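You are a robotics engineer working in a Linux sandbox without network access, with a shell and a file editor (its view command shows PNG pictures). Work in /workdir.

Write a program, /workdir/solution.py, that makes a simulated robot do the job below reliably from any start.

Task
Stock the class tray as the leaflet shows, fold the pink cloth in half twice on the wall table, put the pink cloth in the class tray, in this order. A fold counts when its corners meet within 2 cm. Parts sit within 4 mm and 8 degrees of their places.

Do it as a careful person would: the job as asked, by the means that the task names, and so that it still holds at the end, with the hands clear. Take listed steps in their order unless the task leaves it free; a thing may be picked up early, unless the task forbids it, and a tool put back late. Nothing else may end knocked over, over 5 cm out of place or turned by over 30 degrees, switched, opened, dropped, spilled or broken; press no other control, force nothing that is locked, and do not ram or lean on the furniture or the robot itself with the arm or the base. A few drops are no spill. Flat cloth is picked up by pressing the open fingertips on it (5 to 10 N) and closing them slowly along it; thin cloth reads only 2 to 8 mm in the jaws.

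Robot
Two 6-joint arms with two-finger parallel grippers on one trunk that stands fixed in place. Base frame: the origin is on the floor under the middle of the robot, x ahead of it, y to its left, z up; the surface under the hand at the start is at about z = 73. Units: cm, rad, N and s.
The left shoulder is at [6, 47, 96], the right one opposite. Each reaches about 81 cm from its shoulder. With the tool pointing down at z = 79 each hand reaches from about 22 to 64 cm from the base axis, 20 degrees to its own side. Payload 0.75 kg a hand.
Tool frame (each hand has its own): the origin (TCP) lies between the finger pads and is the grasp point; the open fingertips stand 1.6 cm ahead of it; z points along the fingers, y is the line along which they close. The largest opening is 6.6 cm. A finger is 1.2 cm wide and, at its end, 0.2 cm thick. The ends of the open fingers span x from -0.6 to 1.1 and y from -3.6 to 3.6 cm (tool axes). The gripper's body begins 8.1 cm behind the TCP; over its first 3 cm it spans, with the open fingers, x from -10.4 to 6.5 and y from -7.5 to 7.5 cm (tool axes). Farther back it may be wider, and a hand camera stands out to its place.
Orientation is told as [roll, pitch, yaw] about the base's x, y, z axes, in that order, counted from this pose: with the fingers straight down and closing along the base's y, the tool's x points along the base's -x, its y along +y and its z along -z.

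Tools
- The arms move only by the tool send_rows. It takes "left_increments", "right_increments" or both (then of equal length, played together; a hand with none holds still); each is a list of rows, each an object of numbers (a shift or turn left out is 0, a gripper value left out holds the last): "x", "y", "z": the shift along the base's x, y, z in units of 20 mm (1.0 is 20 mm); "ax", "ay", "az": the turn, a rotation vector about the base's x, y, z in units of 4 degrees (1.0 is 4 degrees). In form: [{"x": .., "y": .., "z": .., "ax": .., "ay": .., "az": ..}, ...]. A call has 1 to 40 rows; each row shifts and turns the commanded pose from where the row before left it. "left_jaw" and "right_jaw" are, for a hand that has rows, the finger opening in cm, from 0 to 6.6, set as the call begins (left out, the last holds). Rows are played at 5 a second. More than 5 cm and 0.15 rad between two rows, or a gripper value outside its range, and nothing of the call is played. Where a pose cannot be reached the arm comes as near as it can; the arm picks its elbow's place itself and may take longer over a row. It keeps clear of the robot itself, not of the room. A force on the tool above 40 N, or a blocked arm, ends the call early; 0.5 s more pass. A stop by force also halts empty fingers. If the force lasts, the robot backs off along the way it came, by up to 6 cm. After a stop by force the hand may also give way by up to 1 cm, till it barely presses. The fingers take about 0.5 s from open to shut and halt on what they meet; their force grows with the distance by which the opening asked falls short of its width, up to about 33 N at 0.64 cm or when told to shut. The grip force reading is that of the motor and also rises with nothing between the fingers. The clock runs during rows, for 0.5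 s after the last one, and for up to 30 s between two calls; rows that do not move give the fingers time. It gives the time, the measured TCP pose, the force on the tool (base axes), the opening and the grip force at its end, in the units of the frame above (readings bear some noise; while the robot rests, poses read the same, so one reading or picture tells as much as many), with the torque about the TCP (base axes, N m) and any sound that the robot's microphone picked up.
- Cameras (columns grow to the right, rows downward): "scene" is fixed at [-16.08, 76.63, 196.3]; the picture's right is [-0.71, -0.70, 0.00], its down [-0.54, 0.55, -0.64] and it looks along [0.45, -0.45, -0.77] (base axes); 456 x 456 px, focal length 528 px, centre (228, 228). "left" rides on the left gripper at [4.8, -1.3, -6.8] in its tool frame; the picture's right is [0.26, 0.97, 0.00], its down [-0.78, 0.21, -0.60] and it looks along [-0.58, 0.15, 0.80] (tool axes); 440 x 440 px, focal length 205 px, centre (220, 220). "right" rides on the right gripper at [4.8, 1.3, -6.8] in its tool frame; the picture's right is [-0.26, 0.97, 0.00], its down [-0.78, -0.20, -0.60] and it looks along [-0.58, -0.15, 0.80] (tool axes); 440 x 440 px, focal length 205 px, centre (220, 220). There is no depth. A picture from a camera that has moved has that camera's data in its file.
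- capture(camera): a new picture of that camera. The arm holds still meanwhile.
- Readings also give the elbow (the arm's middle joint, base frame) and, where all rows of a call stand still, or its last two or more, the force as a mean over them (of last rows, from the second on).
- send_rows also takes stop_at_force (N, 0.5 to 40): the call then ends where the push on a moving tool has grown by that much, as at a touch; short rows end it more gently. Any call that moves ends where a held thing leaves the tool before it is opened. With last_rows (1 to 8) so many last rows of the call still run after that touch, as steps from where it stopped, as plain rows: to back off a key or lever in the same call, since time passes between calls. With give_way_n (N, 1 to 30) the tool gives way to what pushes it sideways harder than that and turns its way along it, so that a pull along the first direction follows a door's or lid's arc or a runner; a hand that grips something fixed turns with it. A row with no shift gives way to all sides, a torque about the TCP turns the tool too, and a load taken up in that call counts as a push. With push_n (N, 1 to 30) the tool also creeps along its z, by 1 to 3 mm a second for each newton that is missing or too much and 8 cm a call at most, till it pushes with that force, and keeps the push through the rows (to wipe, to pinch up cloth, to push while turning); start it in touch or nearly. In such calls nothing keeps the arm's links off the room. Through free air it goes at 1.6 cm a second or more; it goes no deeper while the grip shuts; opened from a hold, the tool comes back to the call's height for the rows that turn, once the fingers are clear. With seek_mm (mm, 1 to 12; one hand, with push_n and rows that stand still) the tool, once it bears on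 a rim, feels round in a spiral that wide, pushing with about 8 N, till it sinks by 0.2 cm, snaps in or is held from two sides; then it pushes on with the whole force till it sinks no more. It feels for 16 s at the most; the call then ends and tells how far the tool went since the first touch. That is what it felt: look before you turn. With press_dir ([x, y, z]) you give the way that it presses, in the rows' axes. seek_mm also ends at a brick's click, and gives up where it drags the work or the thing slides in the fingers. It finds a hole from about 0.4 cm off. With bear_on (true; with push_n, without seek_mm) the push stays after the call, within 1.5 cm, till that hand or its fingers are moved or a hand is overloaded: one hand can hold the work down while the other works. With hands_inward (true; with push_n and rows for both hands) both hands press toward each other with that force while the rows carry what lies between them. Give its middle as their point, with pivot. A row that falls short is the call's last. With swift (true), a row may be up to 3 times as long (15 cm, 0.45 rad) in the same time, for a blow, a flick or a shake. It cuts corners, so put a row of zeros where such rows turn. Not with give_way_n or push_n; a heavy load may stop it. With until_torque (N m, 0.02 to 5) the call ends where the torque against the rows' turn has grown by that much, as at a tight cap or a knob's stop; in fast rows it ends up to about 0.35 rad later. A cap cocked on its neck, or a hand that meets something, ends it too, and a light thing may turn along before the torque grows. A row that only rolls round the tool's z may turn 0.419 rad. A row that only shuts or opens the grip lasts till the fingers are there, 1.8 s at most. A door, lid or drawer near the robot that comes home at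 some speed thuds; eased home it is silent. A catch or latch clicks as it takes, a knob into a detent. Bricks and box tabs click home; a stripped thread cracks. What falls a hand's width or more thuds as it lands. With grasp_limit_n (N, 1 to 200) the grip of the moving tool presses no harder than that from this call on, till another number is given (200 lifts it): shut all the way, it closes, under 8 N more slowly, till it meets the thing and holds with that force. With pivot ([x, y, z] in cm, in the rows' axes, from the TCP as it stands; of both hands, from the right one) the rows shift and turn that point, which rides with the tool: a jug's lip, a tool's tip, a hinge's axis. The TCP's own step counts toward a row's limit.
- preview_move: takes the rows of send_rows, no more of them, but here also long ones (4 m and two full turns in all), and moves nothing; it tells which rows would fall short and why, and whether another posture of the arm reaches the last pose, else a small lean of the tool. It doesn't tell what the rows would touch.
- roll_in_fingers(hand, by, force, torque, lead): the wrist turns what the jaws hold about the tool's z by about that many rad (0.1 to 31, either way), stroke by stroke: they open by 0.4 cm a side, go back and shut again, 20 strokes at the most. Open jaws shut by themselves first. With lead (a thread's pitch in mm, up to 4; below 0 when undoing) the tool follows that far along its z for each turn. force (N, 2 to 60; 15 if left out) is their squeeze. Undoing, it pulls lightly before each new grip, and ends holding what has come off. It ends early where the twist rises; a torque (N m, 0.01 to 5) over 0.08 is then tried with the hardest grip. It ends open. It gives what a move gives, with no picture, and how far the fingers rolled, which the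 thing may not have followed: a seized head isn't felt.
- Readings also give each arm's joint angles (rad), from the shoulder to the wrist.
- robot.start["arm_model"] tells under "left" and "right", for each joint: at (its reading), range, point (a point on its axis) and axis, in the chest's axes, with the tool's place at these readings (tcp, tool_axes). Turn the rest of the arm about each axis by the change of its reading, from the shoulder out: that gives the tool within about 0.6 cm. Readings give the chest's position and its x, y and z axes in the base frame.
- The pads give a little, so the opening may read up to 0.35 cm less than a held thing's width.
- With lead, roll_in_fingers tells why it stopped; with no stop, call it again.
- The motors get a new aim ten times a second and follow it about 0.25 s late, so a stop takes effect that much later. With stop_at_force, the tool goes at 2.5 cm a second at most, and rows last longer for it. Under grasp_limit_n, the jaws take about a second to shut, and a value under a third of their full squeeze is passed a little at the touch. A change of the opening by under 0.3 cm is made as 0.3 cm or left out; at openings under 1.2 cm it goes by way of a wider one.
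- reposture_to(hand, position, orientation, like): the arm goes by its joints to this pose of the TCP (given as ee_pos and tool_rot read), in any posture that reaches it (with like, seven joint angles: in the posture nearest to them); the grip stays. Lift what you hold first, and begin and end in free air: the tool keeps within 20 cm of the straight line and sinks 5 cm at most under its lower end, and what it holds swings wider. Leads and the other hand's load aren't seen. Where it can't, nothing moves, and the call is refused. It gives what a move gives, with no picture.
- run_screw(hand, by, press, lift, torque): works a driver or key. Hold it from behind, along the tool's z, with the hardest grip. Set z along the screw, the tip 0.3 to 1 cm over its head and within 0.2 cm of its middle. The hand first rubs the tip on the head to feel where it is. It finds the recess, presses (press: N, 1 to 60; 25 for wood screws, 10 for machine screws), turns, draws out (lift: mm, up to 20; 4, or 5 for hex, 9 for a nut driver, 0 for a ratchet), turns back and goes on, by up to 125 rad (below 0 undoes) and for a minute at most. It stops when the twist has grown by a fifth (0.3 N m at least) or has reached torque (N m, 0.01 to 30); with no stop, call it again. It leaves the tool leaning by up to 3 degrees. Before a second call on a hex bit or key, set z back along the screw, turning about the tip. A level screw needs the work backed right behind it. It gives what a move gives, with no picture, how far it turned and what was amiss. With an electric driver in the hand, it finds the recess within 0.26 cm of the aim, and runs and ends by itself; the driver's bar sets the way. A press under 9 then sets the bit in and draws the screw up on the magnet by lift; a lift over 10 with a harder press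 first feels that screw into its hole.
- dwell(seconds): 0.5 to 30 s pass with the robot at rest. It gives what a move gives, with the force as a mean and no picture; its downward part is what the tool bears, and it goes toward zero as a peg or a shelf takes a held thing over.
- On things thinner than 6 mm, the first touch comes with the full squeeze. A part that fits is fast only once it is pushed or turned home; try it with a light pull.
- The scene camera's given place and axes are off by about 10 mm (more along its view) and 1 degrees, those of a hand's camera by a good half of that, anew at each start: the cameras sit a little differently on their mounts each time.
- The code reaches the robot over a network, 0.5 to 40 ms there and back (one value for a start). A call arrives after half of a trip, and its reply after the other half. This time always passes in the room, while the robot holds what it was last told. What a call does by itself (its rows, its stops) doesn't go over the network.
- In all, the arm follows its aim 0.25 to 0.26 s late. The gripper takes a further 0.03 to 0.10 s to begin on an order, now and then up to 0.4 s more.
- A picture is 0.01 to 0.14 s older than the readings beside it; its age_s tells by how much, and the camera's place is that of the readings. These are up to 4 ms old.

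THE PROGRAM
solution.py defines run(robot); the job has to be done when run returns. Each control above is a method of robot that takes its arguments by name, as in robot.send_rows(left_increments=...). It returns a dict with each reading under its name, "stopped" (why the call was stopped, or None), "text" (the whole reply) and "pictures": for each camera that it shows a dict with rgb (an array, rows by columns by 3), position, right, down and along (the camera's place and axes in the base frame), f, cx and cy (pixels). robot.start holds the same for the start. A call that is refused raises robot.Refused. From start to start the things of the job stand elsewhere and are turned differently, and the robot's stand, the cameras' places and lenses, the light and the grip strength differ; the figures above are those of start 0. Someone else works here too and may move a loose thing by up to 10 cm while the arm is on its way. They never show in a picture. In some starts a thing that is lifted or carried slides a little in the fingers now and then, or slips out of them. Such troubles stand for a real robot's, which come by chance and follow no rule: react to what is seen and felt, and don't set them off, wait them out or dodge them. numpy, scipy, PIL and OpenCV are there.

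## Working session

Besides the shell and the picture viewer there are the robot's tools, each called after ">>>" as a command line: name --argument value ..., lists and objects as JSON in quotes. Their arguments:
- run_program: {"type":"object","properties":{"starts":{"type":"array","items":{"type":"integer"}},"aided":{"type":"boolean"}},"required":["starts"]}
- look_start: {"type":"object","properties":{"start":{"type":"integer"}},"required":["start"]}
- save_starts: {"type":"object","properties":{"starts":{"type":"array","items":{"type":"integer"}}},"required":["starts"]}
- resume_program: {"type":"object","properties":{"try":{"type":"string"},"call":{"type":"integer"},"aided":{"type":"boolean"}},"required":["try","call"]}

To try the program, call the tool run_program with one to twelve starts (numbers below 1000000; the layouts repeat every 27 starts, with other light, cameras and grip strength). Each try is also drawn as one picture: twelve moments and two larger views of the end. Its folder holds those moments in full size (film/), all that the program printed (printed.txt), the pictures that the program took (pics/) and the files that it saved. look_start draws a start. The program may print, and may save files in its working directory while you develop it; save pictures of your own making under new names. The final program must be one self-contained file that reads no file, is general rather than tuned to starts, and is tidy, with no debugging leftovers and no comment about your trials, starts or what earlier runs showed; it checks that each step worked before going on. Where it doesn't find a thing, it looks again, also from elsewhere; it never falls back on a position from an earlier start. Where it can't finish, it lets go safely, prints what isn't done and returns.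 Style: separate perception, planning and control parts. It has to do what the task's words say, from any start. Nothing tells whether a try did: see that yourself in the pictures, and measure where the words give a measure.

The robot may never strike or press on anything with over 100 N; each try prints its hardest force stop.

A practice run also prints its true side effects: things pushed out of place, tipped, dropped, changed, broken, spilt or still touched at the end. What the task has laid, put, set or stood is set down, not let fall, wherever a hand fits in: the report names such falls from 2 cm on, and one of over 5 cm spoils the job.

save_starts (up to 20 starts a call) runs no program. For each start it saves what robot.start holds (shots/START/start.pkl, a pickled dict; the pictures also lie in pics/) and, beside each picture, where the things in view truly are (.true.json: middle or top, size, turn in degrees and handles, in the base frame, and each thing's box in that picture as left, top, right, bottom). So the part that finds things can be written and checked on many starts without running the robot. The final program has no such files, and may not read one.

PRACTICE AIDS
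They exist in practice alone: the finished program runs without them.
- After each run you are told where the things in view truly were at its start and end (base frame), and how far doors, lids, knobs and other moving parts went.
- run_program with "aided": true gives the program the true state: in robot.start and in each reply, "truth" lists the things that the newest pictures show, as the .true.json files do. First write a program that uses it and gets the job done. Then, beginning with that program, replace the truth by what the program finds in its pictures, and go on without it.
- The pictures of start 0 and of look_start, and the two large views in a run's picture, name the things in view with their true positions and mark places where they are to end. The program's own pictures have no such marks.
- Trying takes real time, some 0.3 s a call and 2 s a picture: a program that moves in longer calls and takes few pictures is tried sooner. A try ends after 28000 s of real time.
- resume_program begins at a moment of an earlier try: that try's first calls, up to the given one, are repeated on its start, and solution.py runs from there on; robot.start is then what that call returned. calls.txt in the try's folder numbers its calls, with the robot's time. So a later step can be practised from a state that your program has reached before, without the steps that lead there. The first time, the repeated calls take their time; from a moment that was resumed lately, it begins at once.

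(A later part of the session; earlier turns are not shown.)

```bash
cd /workdir && cat src/i_fold.py src/r_fold.py src/w_run.py
```

```text
# ======================================================================================
# Planning: the cloth
# ======================================================================================

AHEAD, LEFT = np.eye(3)[:2]
PINCH_INSET, PINCH_OPENING = 1.4, 3.2  # how far inside its edge the cloth is pinched, and how much goes into the jaws
OVERHANG, CREASE_Y, CREASE_YAW, PACKET_END = 1.7, 3.2, radians(3), 53.0
EDGE_BITE = 1.6  # how far inside the strip's near end the left hand grips it
FLAP = np.array([3.15, 3.8, -2.2])  # where the open corner comes to lie, from the left fingertips that let it go
RIGHT_LAG = 0.8  # the crease's end reaches that much farther from the right fingertips
CREASE_TILT, EDGE_TILT, SCOOP_TILT = 40, 50, 52
SCOOP_DEPTH, SPINE_BITE = 2.2, 3.1  # how far a finger slides under the packet on the table, and once it has risen
DRIFT, DRIFT_LIMIT = 5.0, 56.0  # how far ahead of the compartment's middle the packet touches down, and the x where that ends


def tip_pose(kinematics, point, axes, toward=None, tip=TIP):
    """The fingertips at a point, leaning as far as the arm needs: toward the given way, else away from the shoulder."""
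    toward = heading(bearing(point - kinematics.shoulder)) if toward is None else toward
    for lean in np.radians(np.arange(70)):
        leaning = rot(np.cross(toward, UP) * lean) @ axes
        pose = Pose(point - leaning @ tip, leaning)
        if kinematics.wrist_range(pose) < 59.0 and kinematics.inverse(pose)[1] < 1.17:
            break
    return pose


def keyed(keys, count):
    """So many steps along straight lines through the keys, the first key left out."""
    shares = np.linspace(0, len(keys) - 1, count + 1)[1:]
    return np.array([np.interp(shares, np.arange(len(keys)), column) for column in np.transpose(keys)]).T


def eased(count):
    return (1 - np.cos(np.linspace(0, pi, count))) / 2


def plan_slide(kinematics, room, near_edge):
    """For each hand, where to press on the cloth and how to slide it, so that its near edge comes to this x."""
    slides = []
    for arm, near, far in zip(kinematics, room.cloth[[3, 0]], room.cloth[[2, 1]]):
        shift, inward = (near_edge - near[0]) * AHEAD, 3.0 * arm.sign * LEFT
        leading, trailing = (far, near) if near_edge > room.cloth[[3, 0], 0].mean() else (near, far)
        for back in np.arange(3.5, 12):
            point = leading + back * unit(trailing - leading) + inward
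            farthest = point + np.maximum(shift, 0)
            ends = [tip_pose(arm, farthest, rot_y(-lean) @ tool_axes(bearing(farthest - arm.shoulder))) for lean in np.radians([0, 10, 20])]
            end = max(ends, key=lambda end: min(clearance(end, 0.0, room.fixtures()), 1.5))
            if clearance(end, 0.0, room.fixtures()) >= 1.5 and end.R[2, 2] < -0.85:
                break
        slides.append((end.shifted(point - farthest), shift - 0.2 * inward))
    return slides


def plan_pinches(kinematics, corners):
    """Both hands on the line that halves the cloth, closing across it, their cameras to the right."""
    ends = (corners[2] + corners[3]) / 2, (corners[0] + corners[1]) / 2
    along = unit(ends[1] - ends[0])
    return [tip_pose(arm, end + PINCH_INSET * inward, tool_axes(bearing(-along)), inward)
            for arm, end, inward in zip(kinematics, ends, (along, -along))]


def holding_pose(kinematics, point, tilt, roll=0.0, opening=0.0):
    """The fingers slanting toward the other hand, the lower fingertip at the point; a roll turns what they hold over, away from the robot."""
    side = kinematics.sign
    axes = tool_axes(side * radians(83), radians(tilt), -side * radians(90 + roll))
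    return tip_pose(kinematics, point, axes, tip=TIP - [0, side * opening / 2, 0])


def plan_first_fold(kinematics, pinches, hang, table_front):
    """Three pairs of paths: lift the cloth until it hangs double, turn it by a quarter, and lay it down to the right.

    The strip then runs away from the robot, and its near end sticks out over the table's edge.
    """
    tips = [pinch(TIP) for pinch in pinches]
    middle, span, sweep = np.mean(tips, 0), norm(tips[0] - tips[1]) / 2 + 0.35, 7.5 + (hang - 2.8) / 0.9
    end = np.array([table_front - OVERHANG - 0.2 + PINCH_INSET + span, CREASE_Y, CLOTH_Z])
    lifted, top = middle + (hang + 3) * UP - 2 * LEFT, end + sweep * LEFT + (hang + 2) * UP

    def poses(centre, turned, laid):
        half = span * heading((1 - turned) * bearing(tips[0] - tips[1]) + turned * CREASE_YAW)
        axes = [pinch.toward(Pose(pinch.p, last), turned).R for pinch, last in zip(pinches, (tool_axes(0, radians(33)), tool_axes(0)))]
        return (tip_pose(kinematics[0], centre + half, axes[0]),
                tip_pose(kinematics[1], centre - half, rot(AHEAD * radians(CREASE_TILT) * laid) @ axes[1]))

    stages = ([poses(middle + s * (lifted - middle), 0, 0) for s in np.linspace(0.4, 1, 8)],
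              [poses(lifted + s * (top - lifted), s, 0) for s in np.r_[eased(28), np.ones(5)]],
              [poses(end + (1 - s) * sweep * LEFT + np.interp(s * sweep, [0, 1.5, 7.5, sweep], [hang + 0.6, hang - 0.7, hang - 1.5, 1.3]) * UP, 1, s)
               for s in np.linspace(0, 1, 25)])
    return [list(zip(*stage)) for stage in stages]


def plan_edge_scoop(kinematics, edge, inward, roll):
    """Two paths for the left hand: down beside cloth that sticks out over the table's edge, then under it and up.

    A roll takes the hand's camera farther from the robot's body.
    """
    down = [(-1.9, 6, 6, 43, 1), (-2.0, 4, 1, 43, 1), (-1.9, 2.5, -2.5, 43, 1)]
    under = [(-1.7, -0.3, -2.9, 43, 1), (-1.5, -1.8, -2.9, 43, 1), (-1.25, -1.8, -0.6, 46, 1), (-0.9, -2.1, 0.4, EDGE_TILT, 0.5),
             (inward, -2.7, 0.4, EDGE_TILT, 0)]
    return [[holding_pose(kinematics, edge + place, tilt, share * roll, 6.0) for *place, tilt, share in keys] for keys in (down, under)]


class SecondFold:
    """Paths for two hands that hold the strip's near corners and turn them over like a page.

    A key is the place of the left fingertips, their tilt, and the hands' roll.
    """

    def __init__(self, kinematics, tips):
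        self.kinematics, self.start = kinematics, tips[0]
        self.apart = (tips[1][1] - tips[0][1] + 0.3) * LEFT

    def paths(self, keys, count):
        left, right = self.kinematics
        poses = []
        for *point, tilt, roll in keyed(keys, count):
            across = point + self.apart - np.interp(roll, [90, 150], [0, RIGHT_LAG]) * AHEAD
            poses.append((holding_pose(left, np.array(point), tilt, roll), holding_pose(right, across, CREASE_TILT, min(roll, 145))))
        return list(zip(*poses))

    def key(self, x, height, *angles):
        return (x, self.start[1], TABLE_Z + height, *angles)

    def lift(self, far_end):
        """Lifting the held end draws the far one to the packet's place; then the hands pass over the line of the fold."""
        x, half, height = self.start[0], (far_end - self.start[0] - FLAP[0]) / 2, far_end - PACKET_END + 5.8
        fold, top = PACKET_END - half - FLAP[0], self.key(x, height, 45, 55)
        up = self.paths([(*self.start, EDGE_TILT, 0), self.key(x + 0.3, 0.5 * height, 46, 30), top], 16)
        over = self.paths([top, self.key(fold, half + 0.6, 42, 90), self.key(fold + 0.38 * half, 0.88 * half, 42, 105),
                           self.key(fold + 0.62 * half, 0.6 * half, 42, 120)], 24)
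        return up, over

    def close(self, here, corner):
        goal = corner - FLAP
        between = 0.25 * here + 0.75 * goal + 0.8 * UP
        return self.paths([(*here, 42, 120), (*between, 46, 160), (*goal, EDGE_TILT, 180)], 16)


def scooping_pose(kinematics, point, azimuth, tilt, opening=0.0):
    """The right hand with its fingers slanting toward the azimuth, the lower fingertip at the point; the wrist stays near its middle."""
    side = 1 if azimuth < pi / 4 else -1
    return tip_pose(kinematics, point, tool_axes(azimuth, radians(tilt), side * pi / 2), tip=TIP + [0, side * opening / 2, 0])


def plan_scoop(kinematics, corners):
    """The point of the packet's spine to take and the azimuth to come from, as near the middle and as square as the arm's reach allows."""
    for step in range(8):
        spine = (corners[0] + corners[3]) / 2 + 0.3 * step * unit(corners[0] - corners[3])
        azimuth = radians(12 + 2.5 * step)
        pose = scooping_pose(kinematics, spine + SCOOP_DEPTH * heading(azimuth), azimuth, SCOOP_TILT, 6.6)
        if pose.R[2, 2] < 0.001 - cos(radians(SCOOP_TILT)) and kinematics.inverse(pose)[1] < 1.15:
            break
    return spine, azimuth


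def plan_stowing(kinematics, tray, grip, azimuth, hang):
    """Two paths for the right hand: lift the packet by its spine and turn it, then trail it over the tray's left rim and lay it down.

    Where there is room, the hand also drifts toward the robot, so that the loose corners trail outward and are not tucked under.
    """
    across = wrap(2 * bearing(tray.pose.R[:, 0])) / 2 + pi / 2
    middle = tray.pose([tray.COMPARTMENT, 0, tray.FLOOR])
    drift = np.clip(DRIFT_LIMIT - middle[0], 0, DRIFT) * heading(across - pi / 2)
    lift = [scooping_pose(kinematics, grip + ahead * heading(azimuth) + z * UP, azimuth, tilt)
            for ahead, z, tilt in ((1, 4, 45), (3, 10, 35), (5, hang + 4, 20))]
    lay = [scooping_pose(kinematics, middle + v * heading(across) + z * UP + share * drift, across - 0.6 * azimuth, tilt)
           for v, z, tilt, share in ((19, hang + 3.5, 15, 1), (14, hang - 0.5, 25, 0.66), (8, 0.62 * hang, 35, 0.24), (1, 0.4 * hang, 43, 0),
                                     (-3.4, 3.2, 46, 0), (-5.8, 1.7, 46, 0), (-6.1, 1.0, 46, 0))]
    return lift + lay[:1], lay[1:]


# ======================================================================================
# The job: the cloth
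# ======================================================================================

STRETCH = 0.9
STRIP_LOOKS = [(17, 22, 92, 0, 5, 0), (6, 22, 90, 0, 0, 0)]


class Folder:
    """Shifts the cloth, folds it twice and lays it in the tray."""

    def __init__(self, station):
        self.station, self.room = station, station.room
        self.left, self.right = self.arms = station.arms
        self.kinematics = [arm.kinematics for arm in self.arms]
        self.size = cloth_size(self.room.cloth)
        self.hang = (self.size[0] - PINCH_OPENING) / 2 + 0.3

    def touch_down(self, poses, opening, force):
        """Bring both hands down on the cloth until they press on it and hold it taut between them."""
        for arm, pose in zip(self.arms, poses):
            self.station.travel(arm, pose.shifted(-7 * arm.kinematics.sign * LEFT), jaw=opening)
        glide(self.arms, [pose.shifted(3 * UP) for pose in poses], 2.5)
        glide(self.arms, [pose.shifted(1.0 * UP) for pose in poses], 0.7)
        for arm, pose in 2 * list(zip(self.arms, poses)):
            miss = (pose(TIP) - arm.pose(TIP)) * [1, 1, 0]
            if norm(miss) > 0.2:
                arm.nudge(TIP, arm.pose(TIP) + miss)
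        glide(self.arms, [pose.shifted(0.4 * UP) for pose in poses], 0.2)
        glide(self.arms, [pose.shifted(-0.2 * UP) for pose in poses], 0.2)
        press({arm: [{"y": -arm.kinematics.sign * STRETCH / 4 / ROW_SHIFT}] * 4 + [{}] for arm in self.arms}, force)

    def lift_off(self, height):
        glide(self.arms, [arm.pose.shifted(height * UP) for arm in self.arms], 1.0)

    def slide(self, near_edge):
        poses, shifts = zip(*plan_slide(self.kinematics, self.room, near_edge))
        self.touch_down(poses, 0.0, 4)
        say('  pressed', [(a.pose.p - p.p, a.force[2].item()) for a, p in zip(self.arms, poses)], shifts)  #D
        press({arm: [dict(zip("xyz", (shift / ROW_SHIFT / 8).tolist()))] * 8 + [{}] for arm, shift in zip(self.arms, shifts)}, 4)
        say('  slid', [(a.pose.p - p.p, a.force[2].item()) for a, p in zip(self.arms, poses)])  #D
        self.lift_off(4)
        self.station.look_for_cloth()

    def clear_front_strip(self):
        """Slide the open cloth back until a spool has room in front of it."""
        for _ in range(3):
            say('strip', *bare_spot(self.room), tcloth())  #D
            if bare_spot(self.room)[1] > 5.8:
                return
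            self.slide(self.room.low[0] + 6.8)

    def draw_near(self):
        """Slide the open cloth forward, off the leaflet's foot; that also smooths it."""
        self.station.look_for_cloth()
        for _ in range(2):
            if self.room.cloth[[0, 3], 0].mean() > self.room.low[0] + 2.5:
                self.slide(self.room.low[0] + 0.7)

    def aim_pinches(self):
        """Each hand looks from above its own end of the cloth, so that its camera's errors are its own."""
        corners = self.room.cloth.copy()
        for arm, pose, own_end in zip(self.arms, plan_pinches(self.kinematics, corners), ([2, 3], [0, 1])):
            self.station.travel(arm, pose.shifted(15 * UP), jaw=6.6)
            seen = find_cloth([arm.look()])
            dbgcloth('aim', seen - corners)  #D
            if abs(seen - corners)[own_end].max() < 1.5:
                corners[own_end] = seen[own_end]
        return plan_pinches(self.kinematics, corners)

    @staticmethod
    def shut(arm):
        """Grip cloth; a bunch that keeps the fingers apart gets a chance to settle."""
        arm.jaws(0.0, 3)
        for _ in range(2):
            if arm.width > 0.55:
                say('  JAM', arm.width)  #D
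                arm.jaws(1.8, 3)
                arm.jaws(0.0, 5)

    def pinch(self):
        """Pinch up both ends of the line that halves the cloth; gives the hands' poses there."""
        for _ in range(4):
            self.draw_near()
            poses = self.aim_pinches()
            c0 = own()  #D
            self.touch_down(poses, PINCH_OPENING, 10)
            level_fingertips(self.arms, 10)
            press({arm: [{}] * 10 for arm in self.arms}, 10, jaw=0.0, grasp_limit_n=7.5)
            play({arm: [{}] * 3 for arm in self.arms}, 0.0, grasp_limit_n=200)
            say('  grab', [(a.pose.p - p.p, a.width, round(degrees(acos(-p.R[2, 2])))) for a, p in zip(self.arms, poses)])  #D
            self.right.look(); dbg(None, '', None); say('P pinch', PINCH_OPENING, None if c0 is None else (own() - c0)[[0, 3, 1, 2], 0])  #D
            self.lift_off(3)
            glide(self.arms, [pose.shifted(5 * UP) for pose in poses], 1.0)
            self.right.look(); c0 = own(); say('P tent', [a.width for a in self.arms], None if c0 is None else np.array([2 * (c0[i, 0].mean() - a.pose(TIP)[0]) for a, i in zip(self.arms, ([0, 3], [1, 2]))]))  #D
            if all(arm.holds_cloth for arm in self.arms):
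                return poses
            say('TROUBLE pinch')  #D
            glide(self.arms, [pose.shifted(1.0 * UP) for pose in poses], 1.0)
            play({arm: [{}] * 4 for arm in self.arms}, 6.6)
            self.lift_off(6)
        raise Trouble("the cloth could not be pinched up")

    def lead(self, paths):
        done = move_together(self.arms, paths)
        say('  led', [(a.pose.p - p[-1].p, a.width) for a, p in zip(self.arms, paths)])  #D
        if not done or not all(arm.holds_cloth for arm in self.arms):
            raise Trouble("the cloth slipped out of the fingers")

    @staticmethod
    def withdraw(arm, opening, shift):
        """Open the fingers and draw them out of the cloth."""
        arm.jaws(opening, 3)
        arm.move(arm.pose.shifted(shift), step=1.0)
        arm.move(arm.pose.shifted(8 * UP), step=2.0)

    def look_at_strip(self, places):
        front = self.room.low[0]
        views = []
        for place in places:
            self.station.go(self.left, look_pose(self.left, front + place[0], *place[1:]), jaw=6.6)
            views.append(self.left.look())
        dbgcloth('strip', find_cloth(views, depth=self.size[1]))  #D
        return find_cloth(views, depth=self.size[1])

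    def first_fold(self):
        """Halve the cloth and draw its near end over the table's edge; the right hand keeps its hold. Gives the strip's corners."""
        front = self.room.low[0]
        for paths in plan_first_fold(self.kinematics, self.pinch(), self.hang, front):
            self.lead(paths)
            shot('f1', self.left, (self.left.pose(TIP) + self.right.pose(TIP)) / 2)  #D
        self.withdraw(self.left, 2.5, -3 * self.left.pose.R[:, 2])
        corners = self.look_at_strip(STRIP_LOOKS)
        for _ in range(5):
            missing = OVERHANG - self.overhang(corners)
            say('  missing', missing)  #D
            if not missing > 0.2:
                break
            self.right.move(self.right.pose.shifted(-min(0.7 * missing, 1.5) * AHEAD), step=0.5)
            corners = self.look_at_strip(STRIP_LOOKS[::-1])
        return corners

    def overhang(self, strip):
        """How far the open corner sticks out over the table's edge, judged from both ends of the strip."""
        return self.room.low[0] - np.nanmean([strip[3, 0], strip[2, 0] - self.size[1]])

    def take_open_corner(self, corners):
        """Reach under the open corner where it sticks out over the table's edge, and grip both layers."""
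        arm = self.left
        edge, inward = np.array([self.room.low[0], corners[3, 1] - 0.6, TABLE_Z]), EDGE_BITE - self.overhang(corners)
        scoops = [plan_edge_scoop(arm.kinematics, edge, inward, roll) for roll in (8, 20, 30, 40)]
        self.station.go(arm, scoops[0][0][0], jaw=6.0)
        down, under = next((scoop for scoop in scoops if arm.can_follow(scoop[0] + scoop[1])), scoops[-1])
        say('  scoop', scoops.index([down, under]))  #D
        arm.move(*down, step=1.2)
        arm.move(*under, step=0.6)
        shot('under', arm, edge, under[-1])  #D
        for opening, rise in ((3.6, 0.5), (1.6, 0.8), (0.0, 1.0)):
            arm.move(holding_pose(arm.kinematics, edge + [inward, -2.7, rise], EDGE_TILT, 0, opening), step=1.0, jaw=opening)
        self.shut(arm)
        shot('shut', arm, edge); self.right.look(); dbg(None, '', None)  #D
        if not arm.holds_cloth:
            raise Trouble("the left hand could not take the cloth's corners")

    def match_corners(self, corner):
        """Bring each held corner over the one that lies below it; gives the left one's place."""
        corners = [corner, corner - self.size[0] / 2 * LEFT]
        for _ in range(3):
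            corners = [far_corner(arm.look(), near, -arm.kinematics.sign) for arm, near in zip(self.arms, corners)]
            misses = [near - FLAP - lag * AHEAD - arm.pose(TIP) for arm, near, lag in zip(self.arms, corners, (0, RIGHT_LAG))]
            shifts = [np.array([miss[0], misses[0][1], 0]).clip(-1.5, 1.5) for miss in misses]
            dbgcloth('corner', np.array([corners[0], shifts[0], corners[1], shifts[1]]))  #D
            if norm(shifts, axis=1).max() < 0.25:
                break
            glide(self.arms, [arm.pose.shifted(shift) for arm, shift in zip(self.arms, shifts)], 0.4)
        return corners[0]

    def second_fold(self, strip):
        """Gives the middle of the packet."""
        self.take_open_corner(strip)
        tips = [arm.pose(TIP) for arm in self.arms]
        plan = SecondFold(self.kinematics, tips)
        for paths in plan.lift(strip[2, 0]):
            self.lead(paths)
        corner = far_corner(self.left.look(), np.array([PACKET_END, self.left.pose(TIP)[1] + FLAP[1], CLOTH_Z]), 1)
        dbgcloth('free end', np.array([corner]))  #D
        self.lead(plan.close(self.left.pose(TIP), corner - 0.5 * AHEAD))
        corner = self.match_corners(corner)
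        shot('closed', self.left, corner); self.right.look(); dbg(None, '', None)  #D
        self.withdraw(self.right, 2.0, [0, -3.5, 1.5])
        self.station.go(self.right, self.right.pose.shifted(-12 * LEFT))
        self.withdraw(self.left, 1.5, [0, 4.0, 1.5])
        shot('done', self.left, corner)  #D
        return corner - [self.size[1] / 4, self.size[0] / 4, 0]

    def find_packet(self, near):
        """The corners of the twice folded cloth, which should lie near this point."""
        views = []
        for pose in looks_round(self.right.kinematics, self.room, near):
            self.station.travel(self.right, pose, jaw=6.6)
            views.append(self.right.look())
            corners = find_cloth(views)
            dbgcloth('packet', corners)  #D
            if len(views) > 1 and not np.isnan(corners).any():
                return corners
        raise Trouble("the folded cloth is nowhere to be seen")

    def fold(self):
        """Gives the corners of the packet."""
        corners = self.find_packet(self.second_fold(self.first_fold()))
        say('packet size', cloth_size(corners) - self.size[::-1] / 2)  #D
        if abs(cloth_size(corners) - self.size[::-1] / 2).max() > 2.5:
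            raise Trouble("the second fold did not come out even")
        return corners

    def work_upper_finger(self, point, azimuth, tilt, openings):
        """Open or shut the right hand while its lower finger stays where it is."""
        for opening in openings:
            self.right.move(scooping_pose(self.right.kinematics, point, azimuth, tilt, opening), step=1.0, jaw=opening)

    def scoop(self, corners):
        """Slip a finger under the packet's spine and grip it; gives the place and the azimuth of the grip."""
        arm = self.right
        spine, azimuth = plan_scoop(arm.kinematics, corners)
        before, under = (scooping_pose(arm.kinematics, spine + u * heading(azimuth), azimuth, SCOOP_TILT, 6.6) for u in (-1.5, SCOOP_DEPTH))
        say('  clear', degrees(azimuth), clearance(before, 6.6, self.room.fixtures()), arm.kinematics.inverse(before))  #D
        self.station.travel(arm, before, jaw=6.6)
        arm.move(before.shifted(2.5 * UP), step=2.0)
        arm.move(before, step=1.0)
        say('  low', arm.pose.p - before.p, arm.force)  #D
        arm.move(under, step=0.6)
        say('  under', arm.pose.p - under.p, arm.force); shot('under', arm, spine)  #D
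        grip = spine + SPINE_BITE * heading(azimuth)
        for opening, rise in ((6.6, 0.7), (4.5, 1.1), (2.5, 1.45), (1.2, 1.7), (0.0, 1.7)):
            self.work_upper_finger(grip + rise * UP, azimuth, SCOOP_TILT, [opening])
        self.shut(arm)
        shot('spine', arm, spine)  #D
        return grip, azimuth

    def take_packet(self, corners):
        """Gives the place and the azimuth of the grip; a thin reading means only the outer layer, a thick one a bunch."""
        arm = self.right
        for least, most in 3 * [(0.215, 0.55)] + [(0.15, 0.55), (0.05, 1.0)]:
            grip, azimuth = self.scoop(corners)
            if least < arm.width < most:
                return grip, azimuth
            say('TROUBLE scoop')  #D
            self.work_upper_finger(grip + 0.8 * UP, azimuth, SCOOP_TILT, [3.0])
            self.withdraw(arm, 3.0, 0.7 * UP - 5.0 * heading(azimuth))
            corners = self.find_packet(corners.mean(0))
        raise Trouble("the folded cloth could not be picked up")

    def stow(self, corners):
        arm, tray = self.right, self.room.tray
        grip, azimuth = self.take_packet(corners)
        for path in plan_stowing(arm.kinematics, tray, grip, azimuth, cloth_size(corners)[0] - SPINE_BITE):
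            if not arm.move(*path, step=1.2) or not arm.holds_cloth:
                raise Trouble("the cloth slipped out of the fingers")
            shot('stow', arm, tray.pose([tray.COMPARTMENT, 0, 0]))  #D
        azimuth = bearing(path[-1].R[:, 2])
        self.work_upper_finger(path[-1](TIP), azimuth, 46, (1.5, 3.0))
        arm.move(arm.pose.shifted(2.5 * UP - 3.5 * heading(azimuth)), step=1.0)
        corners = self.find_packet(tray.pose([tray.COMPARTMENT, 0, 0]))
        say('stowed', tray.pose.local(corners)[:, :2].ravel(), tcloth())  #D
        if not tray.contains(corners):
            raise Trouble("the cloth does not lie wholly in the tray's big compartment")


# ======================================================================================
# The job as a whole
# ======================================================================================

def work(station, to_do):
    """Do the steps in their order, striking each off the list once it is seen to have worked."""
    station.get_to_know_room()
    stocker, folder = Stocker(station), Folder(station)
    G['room'] = r = station.room; say('room', G['r'].n, r.low, r.tray.fit, len(r.parts), np.degrees(station.left.offsets), np.degrees(station.right.offsets))  #D
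    folder.clear_front_strip()
    for part in leaflet_parts():
        if G.get('cloth_only'): break  #D
        stocker.stock(part)
        say('DONE', part, G['r'].n, G['r'].t)  #D
        to_do.pop(0)
    keep(station, folder)  #D
    packet = folder.fold()
    say('DONE fold', G['r'].n); keep(station, folder, packet)  #D
    to_do.pop(0)
    folder.stow(packet)
    say('DONE stow', G['r'].n)  #D
    to_do.pop(0)


def run(robot):
    station = Station(robot)
    to_do = [f"stock the {part}" for part in leaflet_parts()] + ["fold the cloth twice", "put the cloth in the tray"]
    try:
        work(station, to_do)
        print("The tray is stocked and the folded cloth lies in it.")
    except (Trouble, robot.Refused) as trouble:
        print(f"Stopped, because {trouble}. Not done: {', '.join(to_do)}.")
        import traceback; say('FAILED', traceback.format_exc()[-500:])  #D
    with suppress(robot.Refused):
        station.let_go()
```

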